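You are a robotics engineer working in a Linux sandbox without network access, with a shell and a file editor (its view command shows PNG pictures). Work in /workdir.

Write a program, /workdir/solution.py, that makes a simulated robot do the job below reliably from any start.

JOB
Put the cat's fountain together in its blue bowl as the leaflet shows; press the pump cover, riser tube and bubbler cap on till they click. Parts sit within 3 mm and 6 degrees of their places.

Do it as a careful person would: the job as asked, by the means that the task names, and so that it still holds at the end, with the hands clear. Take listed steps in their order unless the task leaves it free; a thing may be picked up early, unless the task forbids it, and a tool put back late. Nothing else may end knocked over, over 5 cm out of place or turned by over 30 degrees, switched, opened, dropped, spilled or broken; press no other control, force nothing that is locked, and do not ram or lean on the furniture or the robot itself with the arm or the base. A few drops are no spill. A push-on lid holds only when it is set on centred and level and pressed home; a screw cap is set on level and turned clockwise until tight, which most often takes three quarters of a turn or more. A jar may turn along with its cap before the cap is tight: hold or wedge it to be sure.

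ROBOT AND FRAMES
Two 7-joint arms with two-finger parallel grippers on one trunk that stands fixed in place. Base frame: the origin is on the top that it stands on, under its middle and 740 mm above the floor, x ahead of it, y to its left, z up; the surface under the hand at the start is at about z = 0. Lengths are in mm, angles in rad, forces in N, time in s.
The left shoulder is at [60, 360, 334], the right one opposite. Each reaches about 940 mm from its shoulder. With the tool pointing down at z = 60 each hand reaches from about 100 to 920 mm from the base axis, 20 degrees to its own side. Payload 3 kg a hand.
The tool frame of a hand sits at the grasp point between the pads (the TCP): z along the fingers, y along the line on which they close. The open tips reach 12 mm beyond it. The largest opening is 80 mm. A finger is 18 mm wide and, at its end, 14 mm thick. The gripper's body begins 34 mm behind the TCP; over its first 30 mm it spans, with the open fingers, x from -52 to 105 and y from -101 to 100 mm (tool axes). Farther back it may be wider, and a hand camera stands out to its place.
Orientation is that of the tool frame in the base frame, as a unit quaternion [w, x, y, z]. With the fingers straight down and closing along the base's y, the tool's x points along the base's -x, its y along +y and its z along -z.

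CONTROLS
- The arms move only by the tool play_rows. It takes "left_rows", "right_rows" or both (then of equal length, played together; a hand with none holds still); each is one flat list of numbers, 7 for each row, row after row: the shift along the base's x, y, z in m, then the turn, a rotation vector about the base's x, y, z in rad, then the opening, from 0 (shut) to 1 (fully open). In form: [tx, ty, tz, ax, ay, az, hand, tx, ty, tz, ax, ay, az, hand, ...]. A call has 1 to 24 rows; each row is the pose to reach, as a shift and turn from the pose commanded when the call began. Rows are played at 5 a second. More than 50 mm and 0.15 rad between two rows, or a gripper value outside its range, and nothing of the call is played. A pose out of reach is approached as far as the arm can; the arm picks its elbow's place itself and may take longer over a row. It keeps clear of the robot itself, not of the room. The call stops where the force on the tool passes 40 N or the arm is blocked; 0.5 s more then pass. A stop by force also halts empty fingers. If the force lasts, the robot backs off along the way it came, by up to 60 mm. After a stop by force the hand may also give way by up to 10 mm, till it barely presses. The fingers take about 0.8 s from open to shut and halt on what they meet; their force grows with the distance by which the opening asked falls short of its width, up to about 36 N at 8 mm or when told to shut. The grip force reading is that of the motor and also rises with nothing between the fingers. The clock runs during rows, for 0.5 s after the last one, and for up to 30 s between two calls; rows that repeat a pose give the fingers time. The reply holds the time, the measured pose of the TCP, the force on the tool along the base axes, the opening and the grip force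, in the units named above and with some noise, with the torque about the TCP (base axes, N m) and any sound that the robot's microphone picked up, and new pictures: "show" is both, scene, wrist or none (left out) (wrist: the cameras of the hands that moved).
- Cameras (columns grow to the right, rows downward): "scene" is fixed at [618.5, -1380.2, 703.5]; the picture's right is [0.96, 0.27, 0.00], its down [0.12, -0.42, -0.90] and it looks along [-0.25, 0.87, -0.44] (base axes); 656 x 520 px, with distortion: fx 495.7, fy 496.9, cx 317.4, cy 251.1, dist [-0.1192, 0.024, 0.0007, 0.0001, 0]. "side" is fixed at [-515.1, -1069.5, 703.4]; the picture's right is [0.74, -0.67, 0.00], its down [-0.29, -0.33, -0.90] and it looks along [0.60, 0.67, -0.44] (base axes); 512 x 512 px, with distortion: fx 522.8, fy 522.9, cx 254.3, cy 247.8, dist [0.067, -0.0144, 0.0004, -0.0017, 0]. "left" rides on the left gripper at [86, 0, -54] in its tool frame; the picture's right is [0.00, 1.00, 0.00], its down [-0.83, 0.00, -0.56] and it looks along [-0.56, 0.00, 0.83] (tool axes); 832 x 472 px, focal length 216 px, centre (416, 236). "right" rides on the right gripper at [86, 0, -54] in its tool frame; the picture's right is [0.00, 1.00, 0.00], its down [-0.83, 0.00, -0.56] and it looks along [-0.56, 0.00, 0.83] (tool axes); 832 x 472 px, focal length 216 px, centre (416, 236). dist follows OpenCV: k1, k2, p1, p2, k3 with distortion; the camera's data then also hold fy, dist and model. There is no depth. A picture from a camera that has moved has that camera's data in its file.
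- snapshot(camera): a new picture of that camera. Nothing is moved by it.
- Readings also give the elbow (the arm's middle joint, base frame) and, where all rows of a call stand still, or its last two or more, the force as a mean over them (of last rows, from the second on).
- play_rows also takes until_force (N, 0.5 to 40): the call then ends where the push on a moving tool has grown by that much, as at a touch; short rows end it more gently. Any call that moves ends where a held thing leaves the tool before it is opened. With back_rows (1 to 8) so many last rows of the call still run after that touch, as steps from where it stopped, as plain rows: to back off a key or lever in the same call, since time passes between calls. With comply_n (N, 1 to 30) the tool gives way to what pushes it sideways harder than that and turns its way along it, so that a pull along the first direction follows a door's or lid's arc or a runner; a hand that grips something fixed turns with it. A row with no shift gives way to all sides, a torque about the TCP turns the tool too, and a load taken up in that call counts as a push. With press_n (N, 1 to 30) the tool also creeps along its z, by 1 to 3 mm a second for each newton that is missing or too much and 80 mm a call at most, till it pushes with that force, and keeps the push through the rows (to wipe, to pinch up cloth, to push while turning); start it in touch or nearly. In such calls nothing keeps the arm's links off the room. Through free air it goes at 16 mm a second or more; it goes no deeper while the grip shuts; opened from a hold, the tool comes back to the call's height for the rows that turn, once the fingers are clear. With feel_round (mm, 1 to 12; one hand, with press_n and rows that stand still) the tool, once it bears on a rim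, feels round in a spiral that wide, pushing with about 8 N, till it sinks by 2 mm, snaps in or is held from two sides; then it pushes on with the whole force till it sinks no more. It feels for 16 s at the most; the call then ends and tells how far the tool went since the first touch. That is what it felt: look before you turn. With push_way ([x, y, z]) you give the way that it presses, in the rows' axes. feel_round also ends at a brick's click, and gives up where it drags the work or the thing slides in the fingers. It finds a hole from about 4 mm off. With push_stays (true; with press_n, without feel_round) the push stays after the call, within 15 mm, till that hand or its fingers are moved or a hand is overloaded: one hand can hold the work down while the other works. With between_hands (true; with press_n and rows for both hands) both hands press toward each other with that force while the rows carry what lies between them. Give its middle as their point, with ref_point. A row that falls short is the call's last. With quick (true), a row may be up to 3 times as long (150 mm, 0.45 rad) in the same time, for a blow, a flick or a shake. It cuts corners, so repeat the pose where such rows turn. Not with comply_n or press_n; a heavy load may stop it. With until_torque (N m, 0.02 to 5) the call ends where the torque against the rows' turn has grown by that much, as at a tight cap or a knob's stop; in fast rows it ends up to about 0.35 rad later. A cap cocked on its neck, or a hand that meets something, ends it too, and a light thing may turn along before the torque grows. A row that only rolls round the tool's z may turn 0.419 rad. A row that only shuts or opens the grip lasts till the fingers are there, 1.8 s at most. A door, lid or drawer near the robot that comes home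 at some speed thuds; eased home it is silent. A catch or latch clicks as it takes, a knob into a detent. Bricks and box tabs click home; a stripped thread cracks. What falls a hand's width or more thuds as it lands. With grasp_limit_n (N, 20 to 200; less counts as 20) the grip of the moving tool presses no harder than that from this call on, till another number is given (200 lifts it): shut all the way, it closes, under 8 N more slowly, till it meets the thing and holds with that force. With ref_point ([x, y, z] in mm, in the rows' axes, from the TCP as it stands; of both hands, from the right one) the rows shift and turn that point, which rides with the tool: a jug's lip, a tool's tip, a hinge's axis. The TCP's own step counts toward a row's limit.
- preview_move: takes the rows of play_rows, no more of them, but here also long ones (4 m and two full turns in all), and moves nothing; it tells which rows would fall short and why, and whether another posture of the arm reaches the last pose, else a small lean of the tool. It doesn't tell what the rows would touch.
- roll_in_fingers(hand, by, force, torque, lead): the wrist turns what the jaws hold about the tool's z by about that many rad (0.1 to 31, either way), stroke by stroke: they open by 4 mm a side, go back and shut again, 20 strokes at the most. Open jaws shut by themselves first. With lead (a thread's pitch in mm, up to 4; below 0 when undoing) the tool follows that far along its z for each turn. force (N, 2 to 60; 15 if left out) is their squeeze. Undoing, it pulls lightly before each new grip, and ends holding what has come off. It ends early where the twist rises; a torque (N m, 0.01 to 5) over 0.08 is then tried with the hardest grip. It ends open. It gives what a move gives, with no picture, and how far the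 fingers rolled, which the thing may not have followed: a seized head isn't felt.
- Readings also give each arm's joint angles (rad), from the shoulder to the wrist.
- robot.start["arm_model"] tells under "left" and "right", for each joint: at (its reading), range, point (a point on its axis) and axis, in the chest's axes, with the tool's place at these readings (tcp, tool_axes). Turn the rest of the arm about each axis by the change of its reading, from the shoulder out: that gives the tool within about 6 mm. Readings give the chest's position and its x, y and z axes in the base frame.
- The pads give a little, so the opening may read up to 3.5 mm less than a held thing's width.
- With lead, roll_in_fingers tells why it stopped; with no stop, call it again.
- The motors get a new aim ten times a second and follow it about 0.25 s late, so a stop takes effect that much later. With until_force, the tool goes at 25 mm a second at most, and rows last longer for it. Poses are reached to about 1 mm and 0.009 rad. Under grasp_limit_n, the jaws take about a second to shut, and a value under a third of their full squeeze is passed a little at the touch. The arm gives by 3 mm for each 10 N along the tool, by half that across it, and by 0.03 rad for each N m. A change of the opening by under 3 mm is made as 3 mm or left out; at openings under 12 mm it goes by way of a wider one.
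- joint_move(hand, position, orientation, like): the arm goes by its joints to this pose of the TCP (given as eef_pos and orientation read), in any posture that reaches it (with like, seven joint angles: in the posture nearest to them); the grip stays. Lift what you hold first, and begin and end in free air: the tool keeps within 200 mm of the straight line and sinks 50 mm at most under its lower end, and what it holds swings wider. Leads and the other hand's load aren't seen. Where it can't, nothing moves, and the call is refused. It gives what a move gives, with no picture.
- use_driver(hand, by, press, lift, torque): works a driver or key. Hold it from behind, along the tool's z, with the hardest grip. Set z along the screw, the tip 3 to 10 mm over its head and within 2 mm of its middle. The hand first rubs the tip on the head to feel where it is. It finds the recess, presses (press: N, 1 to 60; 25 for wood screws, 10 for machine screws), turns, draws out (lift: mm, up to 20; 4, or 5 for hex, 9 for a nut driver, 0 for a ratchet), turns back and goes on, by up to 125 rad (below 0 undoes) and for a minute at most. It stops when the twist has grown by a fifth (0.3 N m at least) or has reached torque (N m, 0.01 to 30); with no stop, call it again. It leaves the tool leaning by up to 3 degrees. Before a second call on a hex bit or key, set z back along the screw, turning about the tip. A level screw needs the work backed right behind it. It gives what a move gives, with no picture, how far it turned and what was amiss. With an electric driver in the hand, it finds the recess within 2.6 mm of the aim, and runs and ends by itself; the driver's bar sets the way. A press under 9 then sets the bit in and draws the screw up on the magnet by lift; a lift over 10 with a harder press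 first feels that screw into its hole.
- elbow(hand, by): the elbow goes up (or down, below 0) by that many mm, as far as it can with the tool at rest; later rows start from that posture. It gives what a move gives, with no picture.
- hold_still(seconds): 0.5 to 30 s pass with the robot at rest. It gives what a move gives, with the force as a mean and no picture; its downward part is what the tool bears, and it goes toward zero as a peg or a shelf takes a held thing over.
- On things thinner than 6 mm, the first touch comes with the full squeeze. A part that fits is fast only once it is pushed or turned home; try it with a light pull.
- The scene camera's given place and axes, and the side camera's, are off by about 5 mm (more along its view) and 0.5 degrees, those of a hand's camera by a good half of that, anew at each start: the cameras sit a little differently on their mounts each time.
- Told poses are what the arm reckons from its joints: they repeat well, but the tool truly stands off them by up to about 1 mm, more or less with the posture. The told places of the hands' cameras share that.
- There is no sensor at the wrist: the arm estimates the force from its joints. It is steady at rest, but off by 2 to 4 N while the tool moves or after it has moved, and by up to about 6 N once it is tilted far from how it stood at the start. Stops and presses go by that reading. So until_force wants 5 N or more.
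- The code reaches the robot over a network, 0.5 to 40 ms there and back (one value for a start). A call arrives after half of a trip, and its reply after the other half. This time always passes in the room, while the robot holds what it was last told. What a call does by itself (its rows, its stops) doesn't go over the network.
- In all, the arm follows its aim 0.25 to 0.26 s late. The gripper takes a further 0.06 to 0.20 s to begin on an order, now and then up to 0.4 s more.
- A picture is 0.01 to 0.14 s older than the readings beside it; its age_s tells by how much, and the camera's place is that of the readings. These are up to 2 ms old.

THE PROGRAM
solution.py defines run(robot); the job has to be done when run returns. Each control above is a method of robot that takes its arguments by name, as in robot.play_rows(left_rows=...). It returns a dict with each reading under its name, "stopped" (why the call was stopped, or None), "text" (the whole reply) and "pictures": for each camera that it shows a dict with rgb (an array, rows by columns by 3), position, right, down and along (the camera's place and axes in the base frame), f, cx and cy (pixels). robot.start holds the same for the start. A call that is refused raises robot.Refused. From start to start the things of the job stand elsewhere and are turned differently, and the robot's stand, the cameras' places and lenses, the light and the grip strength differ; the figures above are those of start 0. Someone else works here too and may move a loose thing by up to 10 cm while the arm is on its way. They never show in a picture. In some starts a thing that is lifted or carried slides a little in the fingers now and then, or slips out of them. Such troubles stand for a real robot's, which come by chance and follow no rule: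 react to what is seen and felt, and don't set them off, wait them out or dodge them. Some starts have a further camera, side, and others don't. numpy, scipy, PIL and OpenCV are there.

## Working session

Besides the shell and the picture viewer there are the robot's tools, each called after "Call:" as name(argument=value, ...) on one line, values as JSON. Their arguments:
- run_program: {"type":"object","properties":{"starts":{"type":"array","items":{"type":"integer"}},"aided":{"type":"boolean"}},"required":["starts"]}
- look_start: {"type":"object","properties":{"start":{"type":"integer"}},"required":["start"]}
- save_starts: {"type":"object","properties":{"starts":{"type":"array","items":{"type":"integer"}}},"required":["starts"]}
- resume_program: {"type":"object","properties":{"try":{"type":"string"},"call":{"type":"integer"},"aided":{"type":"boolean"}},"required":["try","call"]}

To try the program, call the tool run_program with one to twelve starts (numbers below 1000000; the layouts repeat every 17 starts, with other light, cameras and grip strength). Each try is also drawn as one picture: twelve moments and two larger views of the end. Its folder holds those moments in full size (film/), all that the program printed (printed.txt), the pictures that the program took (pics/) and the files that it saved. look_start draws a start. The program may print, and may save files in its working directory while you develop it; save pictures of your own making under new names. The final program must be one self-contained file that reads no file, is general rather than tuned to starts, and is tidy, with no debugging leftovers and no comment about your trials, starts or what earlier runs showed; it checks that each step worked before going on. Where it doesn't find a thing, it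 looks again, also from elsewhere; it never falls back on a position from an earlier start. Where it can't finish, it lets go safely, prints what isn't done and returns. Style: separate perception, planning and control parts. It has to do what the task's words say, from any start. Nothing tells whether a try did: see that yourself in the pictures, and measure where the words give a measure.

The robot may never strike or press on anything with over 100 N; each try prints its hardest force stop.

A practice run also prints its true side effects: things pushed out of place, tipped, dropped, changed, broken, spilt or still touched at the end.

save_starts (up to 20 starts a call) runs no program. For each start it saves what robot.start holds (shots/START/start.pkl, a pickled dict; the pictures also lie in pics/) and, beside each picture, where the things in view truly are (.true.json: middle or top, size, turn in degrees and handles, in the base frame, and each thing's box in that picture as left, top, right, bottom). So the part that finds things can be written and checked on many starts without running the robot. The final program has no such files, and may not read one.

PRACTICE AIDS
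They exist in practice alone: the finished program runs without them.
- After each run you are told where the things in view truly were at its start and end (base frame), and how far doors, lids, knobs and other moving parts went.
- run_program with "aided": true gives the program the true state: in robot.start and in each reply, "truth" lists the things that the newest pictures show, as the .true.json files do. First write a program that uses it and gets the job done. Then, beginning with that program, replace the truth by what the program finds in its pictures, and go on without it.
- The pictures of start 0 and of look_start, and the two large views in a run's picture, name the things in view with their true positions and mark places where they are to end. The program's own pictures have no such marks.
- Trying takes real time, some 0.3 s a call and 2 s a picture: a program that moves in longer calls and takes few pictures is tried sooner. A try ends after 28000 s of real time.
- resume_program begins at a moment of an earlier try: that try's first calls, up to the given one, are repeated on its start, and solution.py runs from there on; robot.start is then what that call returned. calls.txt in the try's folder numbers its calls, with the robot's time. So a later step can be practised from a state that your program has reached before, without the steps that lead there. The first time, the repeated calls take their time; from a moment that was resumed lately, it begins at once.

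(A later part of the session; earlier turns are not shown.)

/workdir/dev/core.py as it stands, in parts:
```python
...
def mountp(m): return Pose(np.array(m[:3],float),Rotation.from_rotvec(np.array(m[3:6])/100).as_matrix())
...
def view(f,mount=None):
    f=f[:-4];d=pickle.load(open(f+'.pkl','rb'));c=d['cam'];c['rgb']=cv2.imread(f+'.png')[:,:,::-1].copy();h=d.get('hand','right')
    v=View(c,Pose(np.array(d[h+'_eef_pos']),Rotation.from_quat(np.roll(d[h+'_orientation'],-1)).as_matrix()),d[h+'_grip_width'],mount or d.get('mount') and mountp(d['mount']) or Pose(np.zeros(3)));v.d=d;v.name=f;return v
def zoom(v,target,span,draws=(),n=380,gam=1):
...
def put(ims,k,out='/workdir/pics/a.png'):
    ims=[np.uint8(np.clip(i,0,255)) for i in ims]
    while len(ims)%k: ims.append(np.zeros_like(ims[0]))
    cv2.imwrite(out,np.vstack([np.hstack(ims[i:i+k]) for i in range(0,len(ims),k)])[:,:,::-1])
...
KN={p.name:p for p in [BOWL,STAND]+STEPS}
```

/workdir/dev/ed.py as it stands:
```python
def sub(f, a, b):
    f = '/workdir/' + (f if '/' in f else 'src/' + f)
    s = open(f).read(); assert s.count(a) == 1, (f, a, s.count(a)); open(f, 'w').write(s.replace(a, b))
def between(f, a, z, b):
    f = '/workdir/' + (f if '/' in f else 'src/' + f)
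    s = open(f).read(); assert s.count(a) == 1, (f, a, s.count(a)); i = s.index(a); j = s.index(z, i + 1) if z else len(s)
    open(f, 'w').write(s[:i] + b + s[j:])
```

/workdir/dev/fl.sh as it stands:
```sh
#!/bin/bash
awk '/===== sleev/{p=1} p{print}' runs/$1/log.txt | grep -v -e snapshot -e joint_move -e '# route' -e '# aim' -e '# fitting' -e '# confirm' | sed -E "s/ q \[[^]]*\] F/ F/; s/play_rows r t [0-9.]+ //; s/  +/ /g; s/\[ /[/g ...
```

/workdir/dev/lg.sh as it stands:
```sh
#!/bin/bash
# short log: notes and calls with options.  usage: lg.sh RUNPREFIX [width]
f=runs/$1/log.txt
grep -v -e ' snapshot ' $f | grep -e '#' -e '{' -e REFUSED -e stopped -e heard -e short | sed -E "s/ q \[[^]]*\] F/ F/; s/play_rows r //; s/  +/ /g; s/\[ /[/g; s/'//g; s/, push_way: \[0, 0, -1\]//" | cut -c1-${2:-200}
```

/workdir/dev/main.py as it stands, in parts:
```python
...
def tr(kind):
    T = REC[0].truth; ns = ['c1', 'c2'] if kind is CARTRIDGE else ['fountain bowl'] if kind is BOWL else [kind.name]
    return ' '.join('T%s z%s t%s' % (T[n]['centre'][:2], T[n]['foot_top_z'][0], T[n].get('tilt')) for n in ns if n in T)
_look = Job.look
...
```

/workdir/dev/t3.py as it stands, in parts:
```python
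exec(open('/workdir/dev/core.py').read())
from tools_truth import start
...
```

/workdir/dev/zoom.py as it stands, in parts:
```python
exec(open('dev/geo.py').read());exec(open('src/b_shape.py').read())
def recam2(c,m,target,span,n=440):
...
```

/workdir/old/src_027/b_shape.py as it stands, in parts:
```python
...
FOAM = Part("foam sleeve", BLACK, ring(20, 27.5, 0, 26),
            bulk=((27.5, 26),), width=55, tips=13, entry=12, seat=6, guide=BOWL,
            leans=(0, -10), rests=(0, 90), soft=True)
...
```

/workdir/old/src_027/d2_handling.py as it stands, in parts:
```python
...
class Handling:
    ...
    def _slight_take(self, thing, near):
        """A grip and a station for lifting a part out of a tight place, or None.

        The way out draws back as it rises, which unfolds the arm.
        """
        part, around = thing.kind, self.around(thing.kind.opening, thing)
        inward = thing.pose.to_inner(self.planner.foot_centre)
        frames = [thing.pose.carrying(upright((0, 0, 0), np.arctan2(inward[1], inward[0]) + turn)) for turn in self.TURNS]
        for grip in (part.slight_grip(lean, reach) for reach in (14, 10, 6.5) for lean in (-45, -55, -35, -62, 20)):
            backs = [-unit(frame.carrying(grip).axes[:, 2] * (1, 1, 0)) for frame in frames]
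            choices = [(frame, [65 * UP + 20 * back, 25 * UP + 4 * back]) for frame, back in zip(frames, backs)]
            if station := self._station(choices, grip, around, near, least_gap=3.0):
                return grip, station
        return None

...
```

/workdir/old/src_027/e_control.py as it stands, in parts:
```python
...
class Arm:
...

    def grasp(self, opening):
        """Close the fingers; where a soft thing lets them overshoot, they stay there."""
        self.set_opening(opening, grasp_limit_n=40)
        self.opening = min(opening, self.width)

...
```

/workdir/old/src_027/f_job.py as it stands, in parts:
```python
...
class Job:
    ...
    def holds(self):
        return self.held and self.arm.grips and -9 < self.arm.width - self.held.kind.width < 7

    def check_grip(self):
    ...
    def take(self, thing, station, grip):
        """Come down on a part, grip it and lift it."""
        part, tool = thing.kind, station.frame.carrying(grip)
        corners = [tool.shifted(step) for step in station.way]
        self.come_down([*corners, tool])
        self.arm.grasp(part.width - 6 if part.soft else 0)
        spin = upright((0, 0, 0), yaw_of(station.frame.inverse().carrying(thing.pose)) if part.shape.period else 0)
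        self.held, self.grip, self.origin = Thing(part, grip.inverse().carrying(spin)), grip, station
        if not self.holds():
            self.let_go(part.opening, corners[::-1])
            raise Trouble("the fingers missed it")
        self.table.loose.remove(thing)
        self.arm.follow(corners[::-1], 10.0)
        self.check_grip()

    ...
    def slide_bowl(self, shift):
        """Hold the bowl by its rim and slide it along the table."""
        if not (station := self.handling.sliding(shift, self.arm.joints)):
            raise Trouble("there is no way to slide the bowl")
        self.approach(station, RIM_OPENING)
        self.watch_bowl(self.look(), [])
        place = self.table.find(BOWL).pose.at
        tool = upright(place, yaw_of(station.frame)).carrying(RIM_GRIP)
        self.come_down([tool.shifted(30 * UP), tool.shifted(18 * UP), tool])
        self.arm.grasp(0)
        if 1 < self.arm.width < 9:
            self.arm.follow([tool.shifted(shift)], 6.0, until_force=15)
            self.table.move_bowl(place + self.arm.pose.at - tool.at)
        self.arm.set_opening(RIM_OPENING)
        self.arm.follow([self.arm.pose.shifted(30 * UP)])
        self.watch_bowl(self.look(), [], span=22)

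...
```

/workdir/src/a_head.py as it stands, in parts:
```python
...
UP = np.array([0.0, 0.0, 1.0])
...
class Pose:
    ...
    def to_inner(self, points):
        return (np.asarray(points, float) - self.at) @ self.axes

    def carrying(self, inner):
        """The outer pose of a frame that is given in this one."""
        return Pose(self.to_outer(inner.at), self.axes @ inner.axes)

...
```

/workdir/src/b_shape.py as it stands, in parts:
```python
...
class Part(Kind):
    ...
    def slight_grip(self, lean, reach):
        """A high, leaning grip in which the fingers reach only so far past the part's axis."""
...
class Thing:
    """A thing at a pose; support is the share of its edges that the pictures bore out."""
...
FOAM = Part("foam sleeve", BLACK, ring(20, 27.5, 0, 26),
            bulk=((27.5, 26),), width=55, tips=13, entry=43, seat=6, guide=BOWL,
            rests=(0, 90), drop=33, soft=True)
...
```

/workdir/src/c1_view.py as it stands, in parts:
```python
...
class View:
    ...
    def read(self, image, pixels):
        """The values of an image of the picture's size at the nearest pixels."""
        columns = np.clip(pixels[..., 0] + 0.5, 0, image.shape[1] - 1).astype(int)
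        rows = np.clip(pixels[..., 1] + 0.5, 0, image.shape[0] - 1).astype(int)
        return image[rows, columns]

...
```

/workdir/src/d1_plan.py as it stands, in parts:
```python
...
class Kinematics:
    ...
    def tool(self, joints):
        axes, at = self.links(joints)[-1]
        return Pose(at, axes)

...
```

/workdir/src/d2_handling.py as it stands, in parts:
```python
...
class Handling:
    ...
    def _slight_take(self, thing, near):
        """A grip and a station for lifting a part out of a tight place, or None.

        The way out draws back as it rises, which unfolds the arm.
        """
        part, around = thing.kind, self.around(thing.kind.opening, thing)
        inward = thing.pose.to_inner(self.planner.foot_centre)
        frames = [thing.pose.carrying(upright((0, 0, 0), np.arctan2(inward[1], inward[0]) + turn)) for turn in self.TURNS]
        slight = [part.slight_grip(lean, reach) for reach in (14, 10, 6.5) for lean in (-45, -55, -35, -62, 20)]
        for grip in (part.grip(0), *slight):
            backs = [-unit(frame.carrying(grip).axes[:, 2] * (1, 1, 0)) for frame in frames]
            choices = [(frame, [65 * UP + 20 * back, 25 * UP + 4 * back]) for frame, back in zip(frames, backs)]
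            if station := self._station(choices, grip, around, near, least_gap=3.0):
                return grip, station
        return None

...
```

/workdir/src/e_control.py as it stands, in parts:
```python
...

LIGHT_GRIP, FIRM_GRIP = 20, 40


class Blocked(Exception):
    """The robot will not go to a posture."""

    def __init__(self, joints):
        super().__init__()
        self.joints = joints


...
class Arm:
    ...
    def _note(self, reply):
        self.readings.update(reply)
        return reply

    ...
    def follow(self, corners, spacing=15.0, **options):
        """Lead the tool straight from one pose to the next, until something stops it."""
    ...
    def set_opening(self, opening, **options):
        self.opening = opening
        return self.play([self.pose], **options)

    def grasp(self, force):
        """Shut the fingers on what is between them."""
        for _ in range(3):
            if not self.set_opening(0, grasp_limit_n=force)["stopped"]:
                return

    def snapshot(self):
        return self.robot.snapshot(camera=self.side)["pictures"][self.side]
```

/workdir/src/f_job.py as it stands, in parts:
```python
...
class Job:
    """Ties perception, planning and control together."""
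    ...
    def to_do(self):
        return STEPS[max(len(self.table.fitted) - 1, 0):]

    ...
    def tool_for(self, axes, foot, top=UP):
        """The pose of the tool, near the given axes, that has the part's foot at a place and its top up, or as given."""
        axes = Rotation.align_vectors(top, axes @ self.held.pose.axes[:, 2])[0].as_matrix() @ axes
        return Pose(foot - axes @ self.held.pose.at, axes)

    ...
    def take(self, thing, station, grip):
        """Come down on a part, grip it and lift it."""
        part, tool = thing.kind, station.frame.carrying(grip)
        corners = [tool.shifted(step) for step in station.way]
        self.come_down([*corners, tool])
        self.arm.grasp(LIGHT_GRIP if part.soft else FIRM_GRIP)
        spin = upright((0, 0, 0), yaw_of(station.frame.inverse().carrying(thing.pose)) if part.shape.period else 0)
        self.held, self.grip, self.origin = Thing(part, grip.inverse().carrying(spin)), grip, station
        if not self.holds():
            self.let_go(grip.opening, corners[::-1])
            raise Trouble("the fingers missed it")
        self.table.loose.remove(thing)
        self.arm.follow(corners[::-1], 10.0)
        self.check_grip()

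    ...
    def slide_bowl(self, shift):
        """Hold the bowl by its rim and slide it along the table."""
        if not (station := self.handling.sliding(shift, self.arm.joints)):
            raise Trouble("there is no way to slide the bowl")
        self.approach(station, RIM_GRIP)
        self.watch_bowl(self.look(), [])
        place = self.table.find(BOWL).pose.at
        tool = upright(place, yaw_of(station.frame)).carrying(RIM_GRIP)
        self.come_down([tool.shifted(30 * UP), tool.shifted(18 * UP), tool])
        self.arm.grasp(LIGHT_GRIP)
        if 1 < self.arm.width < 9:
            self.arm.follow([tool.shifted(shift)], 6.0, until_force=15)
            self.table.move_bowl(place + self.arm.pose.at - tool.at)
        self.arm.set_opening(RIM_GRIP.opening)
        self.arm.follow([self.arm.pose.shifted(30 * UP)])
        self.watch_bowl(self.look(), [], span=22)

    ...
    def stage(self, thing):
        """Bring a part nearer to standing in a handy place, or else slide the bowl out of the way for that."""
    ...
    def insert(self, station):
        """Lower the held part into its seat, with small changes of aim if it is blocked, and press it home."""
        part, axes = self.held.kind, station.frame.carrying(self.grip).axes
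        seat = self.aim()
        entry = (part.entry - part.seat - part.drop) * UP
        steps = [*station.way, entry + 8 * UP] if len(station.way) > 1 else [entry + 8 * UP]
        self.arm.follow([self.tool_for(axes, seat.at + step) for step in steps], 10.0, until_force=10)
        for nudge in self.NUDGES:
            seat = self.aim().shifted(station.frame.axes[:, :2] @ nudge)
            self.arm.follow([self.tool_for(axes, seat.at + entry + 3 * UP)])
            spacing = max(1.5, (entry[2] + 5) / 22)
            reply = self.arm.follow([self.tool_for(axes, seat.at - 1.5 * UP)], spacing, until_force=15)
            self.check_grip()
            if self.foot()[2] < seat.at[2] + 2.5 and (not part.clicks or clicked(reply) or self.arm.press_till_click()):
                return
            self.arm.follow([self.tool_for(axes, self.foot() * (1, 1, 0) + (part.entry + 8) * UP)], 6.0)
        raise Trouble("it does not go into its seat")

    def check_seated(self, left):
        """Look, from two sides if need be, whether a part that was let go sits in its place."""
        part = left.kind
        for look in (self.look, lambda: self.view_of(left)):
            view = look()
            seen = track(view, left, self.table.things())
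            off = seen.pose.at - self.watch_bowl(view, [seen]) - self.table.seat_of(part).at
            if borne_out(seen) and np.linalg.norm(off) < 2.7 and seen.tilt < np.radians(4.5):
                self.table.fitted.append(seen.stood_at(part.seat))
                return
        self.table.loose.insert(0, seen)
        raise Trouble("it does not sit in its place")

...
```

Call:
run_program(starts=[312,204,211,209], aided=true)

```text
start 312: the program ran to its end; ended at 763 s after 495 calls; force stops 0; side effects: none; picture: runs/032_start312/film.png
truly, at the start (base frame, mm): fountain bowl middle [311.0, -349.0, 30.0], turned -90.0 degrees; pump motor middle [268.0, -153.0, 11.0], turned -87.0 degrees; impeller middle [167.0, -494.0, 18.0], turned -110.0 degrees; foam sleeve middle [213.0, -579.0, 13.0], turned -87.0 degrees; filter holder middle [375.0, -560.0, 11.0], turned -65.0 degrees; charcoal cartridge middle [129.0, -559.0, 8.0], turned -75.0 degrees; charcoal cartridge middle [177.0, -726.0, 8.0], turned -99.0 degrees; drinking disc middle [394.0, -135.0, 11.0], turned -94.0 degrees; spout cup middle [141.0, -66.0, 14.0], turned -77.0 degrees; pump cover middle [151.0, -191.0, 15.0], turned -125.0 degrees; riser tube middle [402.0, -712.0, 35.0], turned -120.0 degrees; bubbler cap middle [205.0, -779.0, 8.0], turned -102.0 degrees; fountain leaflet middle [607.0, -278.0, 133.0], turned -90.0 degrees; impeller stand middle [167.0, -494.0, 6.0], turned -110.0 degrees; white clothespin middle [235.0, 15.0, 8.0], turned 14.0 degrees
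truly, at the end (base frame, mm): fountain bowl middle [311.0, -349.0, 30.0], turned -90.0 degrees; pump motor middle [311.0, -349.0, 17.0], turned -131.0 degrees; foam sleeve middle [312.0, -348.0, 19.0], turned -30.0 degrees; filter holder middle [375.0, -560.0, 11.0], turned -65.0 degrees; charcoal cartridge middle [129.0, -559.0, 8.0], turned -75.0 degrees; charcoal cartridge middle [177.0, -726.0, 8.0], turned -99.0 degrees; drinking disc middle [394.0, -135.0, 11.0], turned -94.0 degrees; spout cup middle [141.0, -66.0, 14.0], turned -77.0 degrees; pump cover middle [311.0, -349.0, 39.0], turned 177.0 degrees; riser tube middle [402.0, -712.0, 35.0], turned -120.0 degrees; bubbler cap middle [205.0, -779.0, 8.0], turned -102.0 degrees; impeller stand middle [167.0, -494.0, 6.0], turned -110.0 degrees; yellow t-shirt middle [416.0, 261.0, 2.0], its own corners (two of the hem, then the upper outer ends) [[166.0, 398.0, 2.0], [207.0, 67.0, 2.0], [561.0, 24.0, 3.0], [499.0, 525.0, 3.0]], the middle of its top edge [617.0, 285.0, 2.0], 100% lying open; fountain leaflet middle [607.0, -278.0, 133.0], turned -90.0 degrees; white clothespin middle [235.0, 15.0, 8.0], turned 14.0 degrees; folded blue t-shirt middle [448.0, 672.0, 31.0], turned -89.0 degrees
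foam sleeve: it does not sit in its place
foam sleeve: the right arm was stopped on its way: stopped (right hand): the held thing left the tool; the commanded pose is now the measured one
foam sleeve: it does not sit in its place
foam sleeve: it does not sit in its place
real 1156 s, robot 763 s

start 204: the program ran to its end; ended at 657 s after 420 calls; force stops 0; side effects: none; picture: runs/032_start204/film.png
truly, at the start (base frame, mm): fountain bowl middle [295.0, -346.0, 30.0], turned -91.0 degrees; pump motor middle [240.0, -209.0, 11.0], turned -78.0 degrees; impeller middle [137.0, -472.0, 18.0], turned -126.0 degrees; foam sleeve middle [225.0, -563.0, 13.0], turned -90.0 degrees; filter holder middle [375.0, -560.0, 11.0], turned -65.0 degrees; charcoal cartridge middle [109.0, -635.0, 8.0], turned -129.0 degrees; charcoal cartridge middle [209.0, -671.0, 8.0], turned -80.0 degrees; drinking disc middle [393.0, -149.0, 11.0], turned -91.0 degrees; spout cup middle [235.0, -74.0, 14.0], turned -115.0 degrees; pump cover middle [119.0, -163.0, 15.0], turned -65.0 degrees; riser tube middle [167.0, -575.0, 35.0], turned -64.0 degrees; bubbler cap middle [191.0, -785.0, 8.0], turned -108.0 degrees; fountain leaflet middle [605.0, -379.0, 133.0], turned -90.0 degrees
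truly, at the end (base frame, mm): fountain bowl middle [295.0, -346.0, 30.0], turned -91.0 degrees; impeller middle [295.0, -347.0, 25.0], turned -19.0 degrees; foam sleeve middle [295.0, -345.0, 19.0], turned -62.0 degrees; filter holder middle [375.0, -560.0, 11.0], turned -65.0 degrees; charcoal cartridge middle [109.0, -635.0, 8.0], turned -129.0 degrees; charcoal cartridge middle [209.0, -671.0, 8.0], turned -80.0 degrees; drinking disc middle [393.0, -149.0, 11.0], turned -91.0 degrees; spout cup middle [235.0, -74.0, 14.0], turned -115.0 degrees; pump cover middle [294.0, -347.0, 39.0], turned -115.0 degrees; riser tube middle [167.0, -575.0, 35.0], turned -64.0 degrees; bubbler cap middle [191.0, -785.0, 8.0], turned -108.0 degrees; impeller stand middle [137.0, -472.0, 6.0], turned -126.0 degrees; yellow t-shirt middle [416.0, 261.0, 2.0], its own corners (two of the hem, then the upper outer ends) [[166.0, 398.0, 2.0], [207.0, 67.0, 2.0], [561.0, 24.0, 3.0], [499.0, 525.0, 3.0]], the middle of its top edge [617.0, 285.0, 2.0], 100% lying open; fountain leaflet middle [605.0, -379.0, 133.0], turned -90.0 degrees; white clothespin middle [235.0, 15.0, 8.0], turned 14.0 degrees; folded blue t-shirt middle [448.0, 672.0, 31.0], turned -89.0 degrees
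foam sleeve: it does not sit in its place
foam sleeve: it does not sit in its place
real 989 s, robot 657 s

start 211: the program ran to its end; ended at 800 s after 509 calls; force stops 0; side effects: none; picture: runs/032_start211/film.png
truly, at the start (base frame, mm): fountain bowl middle [310.0, -350.0, 30.0], turned -90.0 degrees; pump motor middle [148.0, -236.0, 11.0], turned -108.0 degrees; impeller middle [172.0, -438.0, 18.0], turned -122.0 degrees; foam sleeve middle [218.0, -574.0, 13.0], turned -89.0 degrees; filter holder middle [375.0, -560.0, 11.0], turned -65.0 degrees; charcoal cartridge middle [141.0, -525.0, 8.0], turned -83.0 degrees; charcoal cartridge middle [123.0, -706.0, 8.0], turned -99.0 degrees; drinking disc middle [366.0, -132.0, 11.0], turned -90.0 degrees; spout cup middle [100.0, -112.0, 14.0], turned -55.0 degrees; pump cover middle [215.0, -175.0, 15.0], turned -100.0 degrees; riser tube middle [240.0, -703.0, 35.0], turned -64.0 degrees; bubbler cap middle [384.0, -754.0, 8.0], turned -74.0 degrees; fountain leaflet middle [604.0, -400.0, 133.0], turned -90.0 degrees; impeller stand middle [172.0, -438.0, 6.0], turned -122.0 degrees
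truly, at the end (base frame, mm): fountain bowl middle [310.0, -350.0, 30.0], turned -90.0 degrees; pump motor middle [310.0, -351.0, 17.0], turned -117.0 degrees; foam sleeve middle [311.0, -349.0, 19.0], turned 122.0 degrees; filter holder middle [375.0, -560.0, 11.0], turned -65.0 degrees; charcoal cartridge middle [141.0, -525.0, 8.0], turned -83.0 degrees; charcoal cartridge middle [123.0, -706.0, 8.0], turned -99.0 degrees; drinking disc middle [366.0, -132.0, 11.0], turned -90.0 degrees; spout cup middle [100.0, -112.0, 14.0], turned -55.0 degrees; pump cover middle [310.0, -351.0, 39.0], turned -178.0 degrees; riser tube middle [240.0, -703.0, 35.0], turned -64.0 degrees; bubbler cap middle [384.0, -754.0, 8.0], turned -74.0 degrees; impeller stand middle [172.0, -439.0, 6.0], turned -122.0 degrees; yellow t-shirt middle [416.0, 261.0, 2.0], its own corners (two of the hem, then the upper outer ends) [[166.0, 398.0, 2.0], [207.0, 67.0, 2.0], [561.0, 24.0, 3.0], [499.0, 525.0, 3.0]], the middle of its top edge [617.0, 285.0, 2.0], 100% lying open; fountain leaflet middle [604.0, -400.0, 133.0], turned -90.0 degrees; white clothespin middle [235.0, 15.0, 8.0], turned 14.0 degrees; folded blue t-shirt middle [448.0, 672.0, 31.0], turned -89.0 degrees
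foam sleeve: it does not sit in its place
foam sleeve: it does not sit in its place
foam sleeve: it does not sit in its place
real 1186 s, robot 800 s

start 209: the program ran to its end; ended at 442 s after 302 calls; force stops 0; side effects: none; picture: runs/032_start209/film.png
truly, at the start (base frame, mm): fountain bowl middle [310.0, -350.0, 30.0], turned -90.0 degrees; pump motor middle [180.0, -285.0, 11.0], turned -86.0 degrees; impeller middle [154.0, -489.0, 18.0], turned -73.0 degrees; foam sleeve middle [195.0, -562.0, 13.0], turned -85.0 degrees; filter holder middle [375.0, -560.0, 11.0], turned -65.0 degrees; charcoal cartridge middle [218.0, -635.0, 8.0], turned -81.0 degrees; charcoal cartridge middle [192.0, -708.0, 8.0], turned -84.0 degrees; drinking disc middle [370.0, -134.0, 11.0], turned -92.0 degrees; spout cup middle [106.0, -156.0, 14.0], turned -111.0 degrees; pump cover middle [228.0, -172.0, 15.0], turned -71.0 degrees; riser tube middle [429.0, -715.0, 35.0], turned -114.0 degrees; bubbler cap middle [388.0, -757.0, 8.0], turned -81.0 degrees; white clothespin middle [235.0, 15.0, 8.0], turned 14.0 degrees; yellow t-shirt middle [416.0, 261.0, 2.0], its own corners (two of the hem, then the upper outer ends) [[166.0, 398.0, 2.0], [207.0, 67.0, 2.0], [561.0, 24.0, 3.0], [499.0, 525.0, 3.0]], the middle of its top edge [617.0, 285.0, 2.0], 100% lying open; fountain leaflet middle [603.0, -378.0, 133.0], turned -90.0 degrees
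truly, at the end (base frame, mm): fountain bowl middle [359.0, -364.0, 30.0], turned -90.0 degrees; pump motor middle [359.0, -364.0, 17.0], turned -126.0 degrees; impeller middle [360.0, -364.0, 25.0], turned -98.0 degrees; foam sleeve middle [358.0, -364.0, 19.0], turned -92.0 degrees; filter holder middle [375.0, -560.0, 11.0], turned -65.0 degrees; charcoal cartridge middle [218.0, -635.0, 8.0], turned -81.0 degrees; charcoal cartridge middle [192.0, -708.0, 8.0], turned -84.0 degrees; drinking disc middle [370.0, -134.0, 11.0], turned -92.0 degrees; spout cup middle [106.0, -156.0, 14.0], turned -111.0 degrees; pump cover middle [359.0, -364.0, 39.0], turned -91.0 degrees; riser tube middle [429.0, -715.0, 35.0], turned -114.0 degrees; bubbler cap middle [388.0, -757.0, 8.0], turned -81.0 degrees; fountain leaflet middle [603.0, -378.0, 133.0], turned -90.0 degrees; yellow t-shirt middle [416.0, 261.0, 2.0], its own corners (two of the hem, then the upper outer ends) [[166.0, 398.0, 2.0], [207.0, 67.0, 2.0], [561.0, 24.0, 3.0], [499.0, 525.0, 3.0]], the middle of its top edge [617.0, 285.0, 2.0], 100% lying open; impeller stand middle [154.0, -489.0, 6.0], turned -73.0 degrees; white clothespin middle [235.0, 15.0, 8.0], turned 14.0 degrees
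pump motor: the bowl is not where it was seen
real 659 s, robot 442 s
```

```bash
cd /workdir && for s in 312 204 211 209; do echo == $s; dev/fl.sh 032_start$s | grep -e 'in grip' -e grasp_limit -e check_seated -e TROUBLE -e examine -e 'w 1[3-7]\.' | cut -c1-140 | head -22; done
```

```text
== 312
86 [191.0, -572.1, 29.4] F [0.6, -0.7, -0.2] w 6.1 22.3 {grasp_limit_n: 20} 
  in grip [0. -0. 0.] [0. -0.] s0.17 0.21
  in grip [-0. -0. -0.] [0. -0.] s0.19 0.24
96 [294.0, -365.4, 66.8] F [0.0, 1.1, -0.7] w 15.6 0.1 
97 [293.1, -364.7, 97.1] F [1.2, 0.8, -1.3] w 15.6 0.0 
 # check_seated sleev [310.8 -348.1 5.6] tilt0.1 s0.81; sleev [310.8 -348.1 5.6] tilt0.1 s0.81 T[311.0, -349.0] z6.0 t0
104 [310.5, -348.5, 29.5] F [0.0, 1.3, 0.7] w 53.7 18.6 {grasp_limit_n: 20} 
  in grip [-1.38 0.49 -0.05] [-0.55 -0.05] s0.68 0.68
124 [457.5, -327.3, 28.8] F [1.6, 1.4, -0.4] w 6.6 23.0 {grasp_limit_n: 20} 
  in grip [0. -0. 0.] [-0. -0.] s0.21 0.26
  in grip [0. -0. 0.] [-0. -0.] s0.20 0.22
138 [293.9, -365.3, 68.7] F [0.3, 1.7, 0.0] w 15.5 0.0 
139 [293.5, -364.8, 95.6] F [0.7, 1.5, -0.1] w 15.5 0.0 
 # check_seated sleev [310.5 -347.8 5.6] tilt0.1 s0.80; sleev [310.5 -347.7 5.5] tilt0.1 s0.80 T[311.0, -349.0] z6.0 t0
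146 [311.0, -348.1, 30.1] F [0.2, 0.7, 0.4] w 54.6 16.8 {grasp_limit_n: 20} 
  in grip [0.04 0.52 -0.43] [-0.32 0.01] s0.73 0.73
166 [459.1, -327.5, 28.6] F [1.2, 1.3, -0.3] w 6.1 23.6 {grasp_limit_n: 20} 
  in grip [0. -0. 0.] [0. -0.] s0.17 0.23
  in grip [0. -0. 0.] [0. 0.] s0.17 0.19
184 [294.0, -365.5, 67.3] F [1.3, 0.7, 0.1] w 15.5 0.1 
185 [294.6, -365.2, 97.0] F [0.2, 0.9, -1.7] w 15.5 0.1 
 # check_seated sleev [310.9 -348.8 5.6] tilt0.0 s0.80; sleev [310.9 -348.7 5.6] tilt0.0 s0.81 T[311.0, -350.0] z6.0 t0
== 204
104 [235.2, -584.3, 28.8] F [-1.6, 0.8, 1.5] w 5.2 15.6 {grasp_limit_n: 20} 
  in grip [0. 0. 0.] [-0. 0.] s0.20 0.20
  in grip [0. 0. -0.] [-0. 0.] s0.17 0.20
114 [282.7, -366.8, 68.0] F [-0.1, -0.1, 0.8] w 15.6 0.2 
115 [282.5, -368.0, 96.1] F [-0.8, 0.9, 0.5] w 15.6 0.0 
 # !!!!! TROUBLE it does not sit in its place | last: bowl [293.5 -346.1 0.4] tilt0.0 s0.60; bowl [293.5 -346.1 0.4] tilt0.0 s0.60
122 [321.9, -395.3, 110.2] F [0.9, -0.5, -0.2] w 15.6 0.0 {until_force: 15} 
 # examine [297. -313. 5.] -> sleev [296.5 -345.7 31.2] tilt33.6 s0.80 [293. -352. 42.] | T[294.0, -352.0] z10.0 t34 sleeve 32s
 # examine [293. -352. 16.] -> sleev [296.2 -345.6 31. ] tilt33.5 s0.73 [293. -352. 42.] | T[294.0, -352.0] z10.0 t34 sleeve 23s
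153 [291.8, -353.2, 46.3] F [-0.6, 1.0, 2.8] w 54.0 17.1 {grasp_limit_n: 20} 
  in grip [2.54 -0.13 -3.8 ] [-1.43 1.26] s0.41 0.79
167 [201.0, -467.8, 29.4] F [0.0, 1.3, 2.4] w 6.6 24.3 {grasp_limit_n: 20} 
  in grip [-0. -0. 0.] [-0. 0.] s0.20 0.22
  in grip [-0. -0. 0.] [-0. 0.] s0.15 0.19
178 [282.3, -366.6, 67.8] F [0.9, 1.6, -0.2] w 15.6 0.1 
179 [281.1, -367.3, 96.4] F [0.1, 0.4, -0.8] w 15.6 0.0 
 # check_seated sleev [294.5 -345.3 5.8] tilt0.2 s0.77; sleev [294.4 -345.3 5.7] tilt0.1 s0.77 T[295.0, -345.0] z6.0 t0
186 [294.4, -345.0, 29.3] F [-0.1, 0.7, 1.5] w 54.4 17.7 {grasp_limit_n: 20} 
  in grip [-1.12 0.06 0.66] [-0.11 -0.03] s0.71 0.71
204 [443.1, -325.1, 28.8] F [-0.7, 1.0, 2.9] w 6.0 19.3 {grasp_limit_n: 20} 
  in grip [-0. 0. 0.] [-0. -0.] s0.17 0.22
  in grip [-0. 0. 0.] [0. -0.] s0.14 0.15
== 211
125 [194.8, -566.7, 29.3] F [-0.6, -0.8, 0.6] w 6.3 17.6 {grasp_limit_n: 20} 
  in grip [0. 0. 0.] [-0. 0.] s0.26 0.30
  in grip [0. 0. 0.] [-0. 0.] s0.24 0.27
134 [293.2, -366.5, 68.1] F [-0.8, -0.5, 0.5] w 15.6 0.1 
135 [292.4, -365.8, 95.1] F [-1.1, -0.4, -1.0] w 15.6 0.1 
 # check_seated sleev [309.9 -349.3 5.6] tilt0.1 s0.85; sleev [309.9 -349.3 5.6] tilt0.1 s0.85 T[310.0, -349.0] z6.0 t0
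142 [309.6, -349.6, 30.1] F [-0.3, -2.0, 1.0] w 53.4 16.4 {grasp_limit_n: 20} 
  in grip [1.02 0.31 -0.46] [-0.05 0.05] s0.74 0.74
161 [462.1, -326.9, 29.0] F [-0.8, 0.1, 0.8] w 6.0 18.9 {grasp_limit_n: 20} 
  in grip [0. 0. -0.] [0. -0.] s0.23 0.29
  in grip [0. 0. -0.] [-0. 0.] s0.24 0.30
179 [293.5, -366.8, 68.2] F [-0.7, -1.1, -0.7] w 15.3 0.1 
180 [291.6, -367.2, 95.8] F [0.2, -0.3, -0.1] w 15.3 0.0 
 # check_seated sleev [310.2 -349.2 5.8] tilt0.0 s0.84; sleev [310.2 -349.2 5.8] tilt0.0 s0.84 T[311.0, -349.0] z6.0 t0
187 [310.2, -348.8, 30.2] F [-2.4, -0.9, 1.2] w 53.1 17.8 {grasp_limit_n: 20} 
  in grip [0.54 0.44 -0.18] [-0.14 0.04] s0.75 0.75
206 [464.8, -327.1, 29.2] F [-1.2, -1.4, 0.1] w 5.7 20.4 {grasp_limit_n: 20} 
  in grip [0. 0. 0.] [0. -0.] s0.24 0.31
  in grip [0. 0. 0.] [0. -0.] s0.26 0.28
222 [293.3, -367.3, 67.8] F [-1.0, -0.5, 0.7] w 15.6 0.1 
223 [293.3, -367.4, 95.5] F [-1.4, -0.4, 0.2] w 15.6 0.0 
 # check_seated sleev [310.3 -349.6 5.7] tilt0.1 s0.86; sleev [310.4 -349.7 5.7] tilt0.1 s0.85 T[311.0, -350.0] z6.0 t0
== 209
142 [174.0, -572.8, 28.8] F [-1.6, -3.3, 1.3] w 6.3 23.2 {grasp_limit_n: 20} 
  in grip [0. 0. -0.] [-0. -0.] s0.25 0.25
  in grip [0. 0. -0.] [-0. -0.] s0.23 0.24
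153 [382.2, -363.6, 65.2] F [-1.2, -1.8, 2.3] w 15.8 1.1 
154 [381.2, -363.1, 94.5] F [-2.4, -1.0, 0.1] w 15.5 0.1 
 # check_seated sleev [357.1 -364.1 5.4] tilt0.2 s0.82; sleev [357.1 -364.1 5.4] tilt0.2 s0.82 T[357.0, -364.0] z6.0 t0
165 [356.7, -364.3, 30.0] F [-1.8, -3.2, -0.7] w 54.6 17.0 {grasp_limit_n: 20} 
  in grip [0.05 0.26 -0. ] [-0.43 0.2 ] s0.65 0.65
182 [458.5, -230.9, 29.3] F [-0.1, -1.3, 0.2] w 6.5 18.9 {grasp_limit_n: 20} 
  in grip [0. -0. 0.] [-0. -0.] s0.24 0.29
  in grip [0. -0. -0.] [-0. -0.] s0.19 0.24
191 [381.8, -364.1, 65.2] F [-2.0, -1.0, 0.8] w 15.5 0.2 
192 [381.8, -363.9, 94.8] F [-1.8, -2.5, -0.7] w 15.5 0.0 
 # check_seated sleev [358.9 -364.1 5.5] tilt0.2 s0.84; sleev [358.9 -364.1 5.4] tilt0.2 s0.84 T[359.0, -364.0] z6.0 t0
200 [358.8, -364.2, 30.2] F [-3.1, -2.7, 0.1] w 54.6 18.2 {grasp_limit_n: 20} 
  in grip [0.42 0.18 -0.71] [-0.59 0.17] s0.69 0.70
213 [459.7, -230.6, 29.0] F [-2.2, -1.9, 1.4] w 6.1 22.4 {grasp_limit_n: 20} 
  in grip [0. 0. 0.] [0. 0.] s0.24 0.28
  in grip [-0. 0. -0.] [0. 0.] s0.23 0.26
222 [381.0, -364.5, 65.1] F [-0.7, -0.8, 0.9] w 15.3 0.0 
223 [381.4, -363.9, 93.4] F [-0.9, -0.2, -0.8] w 15.3 0.1 
 # check_seated sleev [358.2 -363.6 5.4] tilt0.0 s0.83; sleev [358.2 -363.6 5.4] tilt0.1 s0.83 T[358.0, -364.0] z6.0 t0
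```

```bash
cd /workdir && dev/lg.sh 032_start209 220 | head -40
```

```text
 # route 1 False
 # route 1 False
 # route 1 False
 # route 1 False
 # route 1 False
 # route 1 False
 # route 2 False
 # route 1 False
 # route 1 False
 # route 1 False
 # calibrate [-11.06 4.24 -3.7 -0.85 7.45 -11.94] bowl [316.4 -355. 0. ] tilt0.0 s0.17
 # !!!!! TROUBLE the bowl is not where it was seen | last: bowl [316.9 -360.9 -2.5] tilt0.1 s0.19; bowl [315.6 -336.7 -8.2] tilt0.5 s0.20
 # route 1 False
 # route 2 False
 # route 1 False
 # route 1 False
 # route 1 False
 # route 1 False
 # route 2 False
 # route 1 False
 # route 1 False
 # route 1 False
 # calibrate [0.9 3.64 2. -0.19 -0.39 1.06] bowl [358.6 -363.7 0. ] tilt0.0 s0.64
 # inventory disc [369.4 -134.5 0. ] tilt0.0 s0.79; holde [377.4 -559.7 -0. ] tilt0.0 s0.74; tube [429.1 -715.4 0. ] tilt0.0 s0.82; cover [227. -173.7 0. ] tilt0.0 s0.79; cup [105.1 -155.8 -0. ] tilt0.0 s0.81; sleev [198
 # fitting ===== motor [177.8 -284.3 -0. ] tilt0.0 s0.70 None
 # route 3 False
 # confirm motor [180.3 -285.2 -0.1] tilt0.0 s0.62 T[180.0, -285.0] z0.0 t0
 # staging lean -45 h 76 90 roll 0 put [203. -276. 0.] q [1.22 -0.09 -0.32 2.99 -0.37 1.01 -0.08] [1.06 -0.03 -0.15 3.01 -0.59 0.92 -0.12]
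 # route 2 False
60 t 94.9 [181.1, -285.6, 27.5] F [-1.6, -1.7, 1.3] w 44.1 0.1 {until_force: 10} 
61 t 96.3 [181.0, -285.6, 27.5] F [-1.3, -2.0, 1.5] w 30.2 28.8 {grasp_limit_n: 40} 
 # route 1 True
 # watch_held motor in grip [0.47 -0.6 0.13] [-0.59 0.19] s0.68 0.68
65 t 101.7 [203.1, -275.5, 37.5] F [-2.0, -1.1, 0.6] w 30.2 29.0 {until_force: 10} 
66 t 103.4 [203.0, -275.8, 27.9] F [-1.4, -1.4, 3.8] w 30.2 28.9 {until_force: 6} 
 # fitting ===== motor [203.5 -275.8 0. ] tilt0.0 s0.68 lean 0 h 180 135 roll 0 put [359. -364. 6.] q [0.6 0.18 0.16 2.91 2.66 -0.06 1.25] [-1.22 -0.4 1.52 2.94 1.1 0.46 -3.11]
 # route 2 False
 # confirm motor [203.7 -275.4 -0.1] tilt0.0 s0.79 T[203.0, -275.0] z0.0 t0
75 t 116.3 [204.1, -274.8, 22.2] F [-1.6, -2.3, -0.3] w 44.1 0.0 {until_force: 10} 
76 t 117.2 [204.1, -274.8, 22.1] F [-1.2, -2.1, -0.2] w 30.4 28.3 {grasp_limit_n: 40} 
```

```bash
cd /workdir && cat > dev/f4.py <<'EOF'
exec(open('dev/core.py').read())
ims=[]
for f in sys.argv[1:]:
    v=view(f); n,m=v.d['held']; pose=v.tool.carrying(mountp(m)); t=Thing(KN[n],pose)
    T=[x for x in v.d['truth'] if x['name']=='foam sleeve'][0]
    print(f[-22:], v.tool.to_inner(t.middle), v.tool.to_inner(np.array(T['centre'])), T.get('tilt'), T['size'], T['foot_top_z'])
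    ims+=[zoom(v,t.middle,100,gam=0.6),zoom(v,t.middle,100,[t],gam=0.6)]
put(ims,4)
EOF
python3 dev/f4.py $(ls runs/032_start204/*aim_sleeve.png | head -2) $(ls runs/032_start312/*aim_sleeve.png | head -1) $(ls runs/032_start211/*aim_sleeve.png | head -1)
```

```text
04/s109_aim_sleeve.png [ -0.   -23.75  16.  ] [  0.66 -23.41  15.79] 0 [55.0, 55.0, 26.0] [70.0, 96.0]
04/s111_aim_sleeve.png [ -0.   -23.75  16.  ] [  0.51 -23.67  15.17] 1 [55.0, 55.0, 26.0] [50.0, 78.0]
12/s091_aim_sleeve.png [  0.   -23.75  16.  ] [  0.05 -23.08  16.06] 0 [55.0, 55.0, 26.0] [69.0, 95.0]
11/s129_aim_sleeve.png [ -0.   -23.75  16.  ] [  0.43 -22.89  16.42] 1 [55.0, 55.0, 26.0] [69.0, 96.0]
```

View /workdir/pics/a.png

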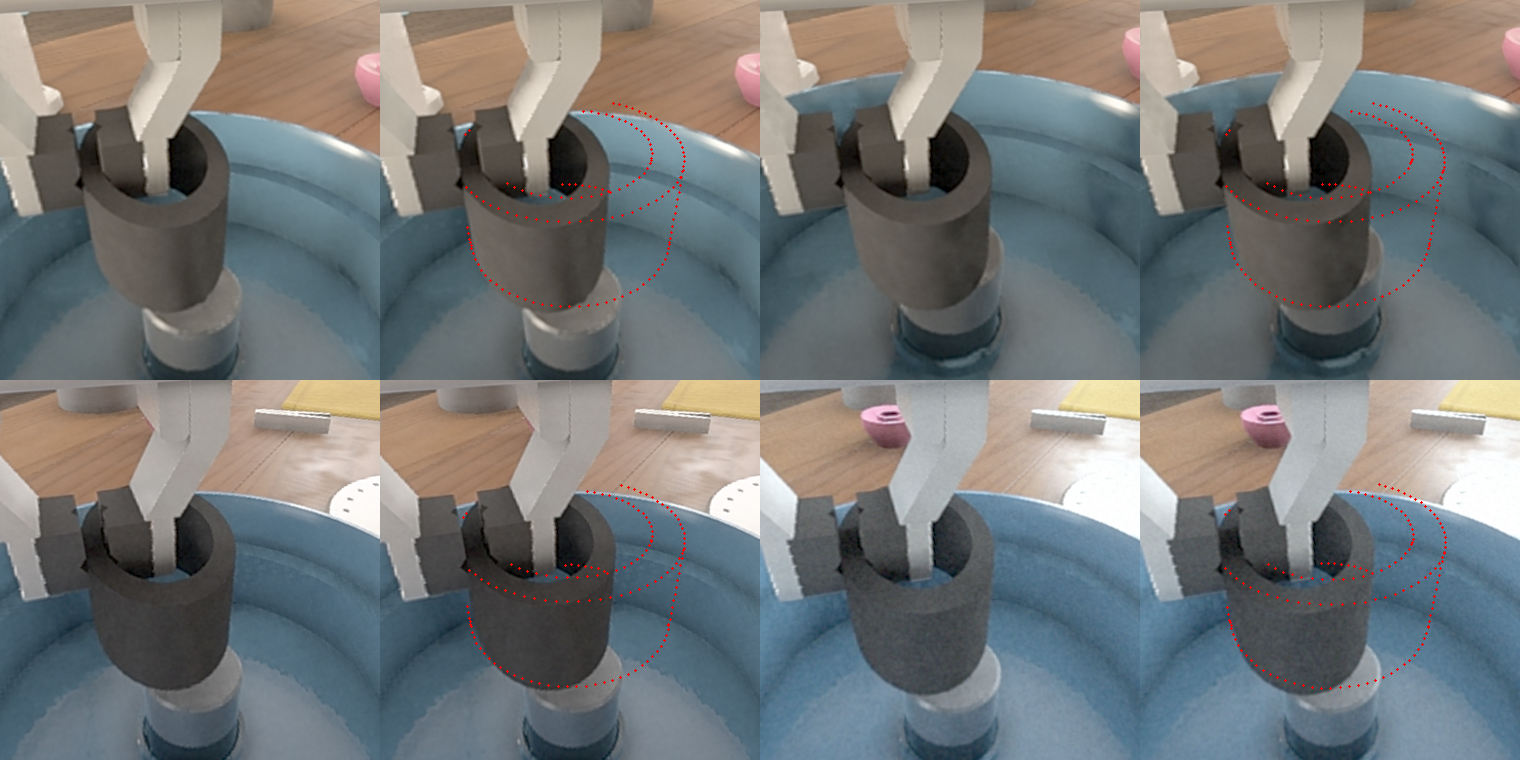

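```bash
cd /workdir && dev/fl.sh 032_start204 | head -14; dev/fl.sh 032_start312 | head -14;  dev/fl.sh 032_start209 | head -14
```

```text
99 [294.9, -346.1, 78.4] F [-0.1, -0.7, 1.3] w 19.2 0.0 
103 [235.2, -584.3, 28.8] F [-1.5, 1.2, 1.6] w 19.2 0.0 {until_force: 10} 
104 [235.2, -584.3, 28.8] F [-1.6, 0.8, 1.5] w 5.2 15.6 {grasp_limit_n: 20} 
105 [235.9, -583.3, 53.8] F [0.3, 1.4, 0.0] w 5.2 15.7 
  in grip [0. 0. 0.] [-0. 0.] s0.20 0.20
110 [281.7, -366.2, 79.2] F [-2.2, 0.5, 2.6] w 5.2 16.3 {until_force: 10} 
  in grip [0. 0. -0.] [-0. 0.] s0.17 0.20
112 [281.9, -367.1, 75.4] F [-0.6, 0.5, 2.4] w 5.2 16.3 
113 [282.7, -367.4, 67.3] F [-1.2, -2.1, 8.2] w 6.0 17.9 {until_force: 15} 
114 [282.7, -366.8, 68.0] F [-0.1, -0.1, 0.8] w 15.6 0.2 
115 [282.5, -368.0, 96.1] F [-0.8, 0.9, 0.5] w 15.6 0.0 
 # !!!!! TROUBLE it does not sit in its place | last: bowl [293.5 -346.1 0.4] tilt0.0 s0.60; bowl [293.5 -346.1 0.4] tilt0.0 s0.60
122 [321.9, -395.3, 110.2] F [0.9, -0.5, -0.2] w 15.6 0.0 {until_force: 15} 
123 [322.0, -395.4, 110.2] F [0.9, -0.4, -0.3] w 80.0 0.1 
81 [311.4, -348.0, 79.6] F [1.2, 1.1, -0.8] w 19.2 0.1 
85 [191.0, -572.0, 29.5] F [0.6, -0.8, -0.2] w 19.2 0.0 {until_force: 10} 
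86 [191.0, -572.1, 29.4] F [0.6, -0.7, -0.2] w 6.1 22.3 {grasp_limit_n: 20} 
87 [191.4, -572.3, 54.3] F [1.6, 0.2, -1.4] w 5.4 15.8 
  in grip [0. -0. 0.] [0. -0.] s0.17 0.21
92 [293.4, -364.3, 79.5] F [0.1, 1.0, 0.1] w 5.3 15.2 {until_force: 10} 
  in grip [-0. -0. -0.] [0. -0.] s0.19 0.24
94 [295.0, -365.4, 75.1] F [1.7, 1.9, 0.5] w 5.3 15.2 
95 [293.9, -365.3, 67.3] F [-0.4, -0.8, 5.7] w 6.1 17.2 {until_force: 15} 
96 [294.0, -365.4, 66.8] F [0.0, 1.1, -0.7] w 15.6 0.1 
97 [293.1, -364.7, 97.1] F [1.2, 0.8, -1.3] w 15.6 0.0 
 # check_seated sleev [310.8 -348.1 5.6] tilt0.1 s0.81; sleev [310.8 -348.1 5.6] tilt0.1 s0.81 T[311.0, -349.0] z6.0 t0
 # staging lean 0 h 166 -15 roll 0 put [471. -348. 0.] q [-0.63 0.24 0.8 2.61 2.68 -0.4 0.82] [0.38 0.2 -0.3 2.68 0.22 0.28 0.13]
101 [304.3, -344.0, 117.2] F [0.4, 1.4, -1.1] w 67.5 0.0 
136 [358.4, -364.9, 82.8] F [-1.7, -2.1, -0.4] w 19.3 0.1 
141 [173.9, -572.8, 28.7] F [-1.7, -3.1, 1.2] w 19.3 0.0 {until_force: 10} 
142 [174.0, -572.8, 28.8] F [-1.6, -3.3, 1.3] w 6.3 23.2 {grasp_limit_n: 20} 
143 [174.3, -573.5, 53.5] F [-1.0, -2.2, 0.0] w 5.2 15.7 
  in grip [0. 0. -0.] [-0. -0.] s0.25 0.25
149 [382.1, -363.2, 80.2] F [-2.6, -1.2, 4.0] w 5.0 17.2 {until_force: 10} 
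  in grip [0. 0. -0.] [-0. -0.] s0.23 0.24
151 [383.3, -364.8, 76.4] F [0.7, -1.6, 10.1] w 5.5 17.9 
152 [380.9, -364.1, 65.2] F [-3.8, -3.4, 4.7] w 5.7 16.4 {until_force: 15} 
153 [382.2, -363.6, 65.2] F [-1.2, -1.8, 2.3] w 15.8 1.1 
154 [381.2, -363.1, 94.5] F [-2.4, -1.0, 0.1] w 15.5 0.1 
 # check_seated sleev [357.1 -364.1 5.4] tilt0.2 s0.82; sleev [357.1 -364.1 5.4] tilt0.2 s0.82 T[357.0, -364.0] z6.0 t0
 # staging lean 0 h 178 15 roll 0 put [470. -251. 0.] q [-0.66 0.26 0.75 2.58 2.69 -0.41 0.53] [0.51 0.22 -0.22 2.63 0.16 0.3 -0.12]
160 [367.5, -403.9, 108.0] F [-0.6, -1.2, 0.1] w 67.2 0.1 
```

```bash
cd /workdir; cp -r src old/src_032 && cp old/src_027/*.py src/ && python3 - <<'EOF'
exec(open('dev/ed.py').read())
between('src/e_control.py', '    def grasp(self, opening):', '    def snapshot(self):', '''    def grasp(self, force):
        self.set_opening(0, grasp_limit_n=force)

    def rest(self, seconds):
        self._note(self.robot.hold_still(seconds=seconds))

''')
sub('src/f_job.py', 'self.arm.grasp(part.width - 6 if part.soft else 0)', 'self.arm.grasp(LIGHT_GRIP if part.soft else FIRM_GRIP)')
sub('src/f_job.py', '        self.arm.grasp(0)\n', '        self.arm.grasp(LIGHT_GRIP)\n')
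sub('src/e_control.py', 'class Blocked(Exception):', 'LIGHT_GRIP, FIRM_GRIP = 20, 40\n\n\nclass Blocked(Exception):')
sub('src/f_job.py', '''        return self.held and self.arm.grips and -9 < self.arm.width - self.held.kind.width < 7
''', '''        part = self.held and self.held.kind
        return part and self.arm.grips and -(32 if part.soft else 9) < self.arm.width - part.width < 7
''')
sub('src/f_job.py', '''            spacing = max(1.5, (entry[2] + 5) / 22)
''', '''            if part.soft:
                self.let_swell(self.tool_for(axes, seat.at + entry - 2 * UP))
            spacing = max(1.5, (entry[2] + 5) / 22)
''')
sub('src/f_job.py', '''    def check_seated(self, left):''', '''    def let_swell(self, pose):
        """Rest the squeezed sleeve on the pump, till it has swelled round again between the fingers."""
        self.arm.follow([pose], 0.7, until_force=6)
        for _ in range(8):
            if self.arm.width < self.held.kind.width - 2.5:
                self.arm.rest(0.5)

    def check_seated(self, left):''')
sub('src/b_shape.py', 'width=55, tips=13, entry=12, seat=6', 'width=55, tips=13, entry=43, seat=6')
sub('src/d2_handling.py', '''        for grip in (part.slight_grip(lean, reach) for reach in (14, 10, 6.5) for lean in (-45, -55, -35, -62, 20)):
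''', '''        slight = [part.slight_grip(lean, reach) for reach in (14, 10, 6.5) for lean in (-45, -55, -35, -62, 20)]
        for grip in (part.grip(0), *slight):
''')
EOF
cat > dev/foam3.py <<'EOF'

# ---- development only: repeat the foam step ----
COUNT = [0]
_inst2 = Job.install
def install2(s):
    part = s.to_do[0]
    _inst2(s)
    if part is FOAM:
        COUNT[0] += 1
        if COUNT[0] >= 4: raise StopIteration
        s.table.loose.insert(0, s.table.fitted.pop())
        s.stage(s.table.loose[0])
Job.install = install2
EOF
python3 build.py dev/rec.py dev/main.py dev/foam3.py
```

```text
(no output)
```

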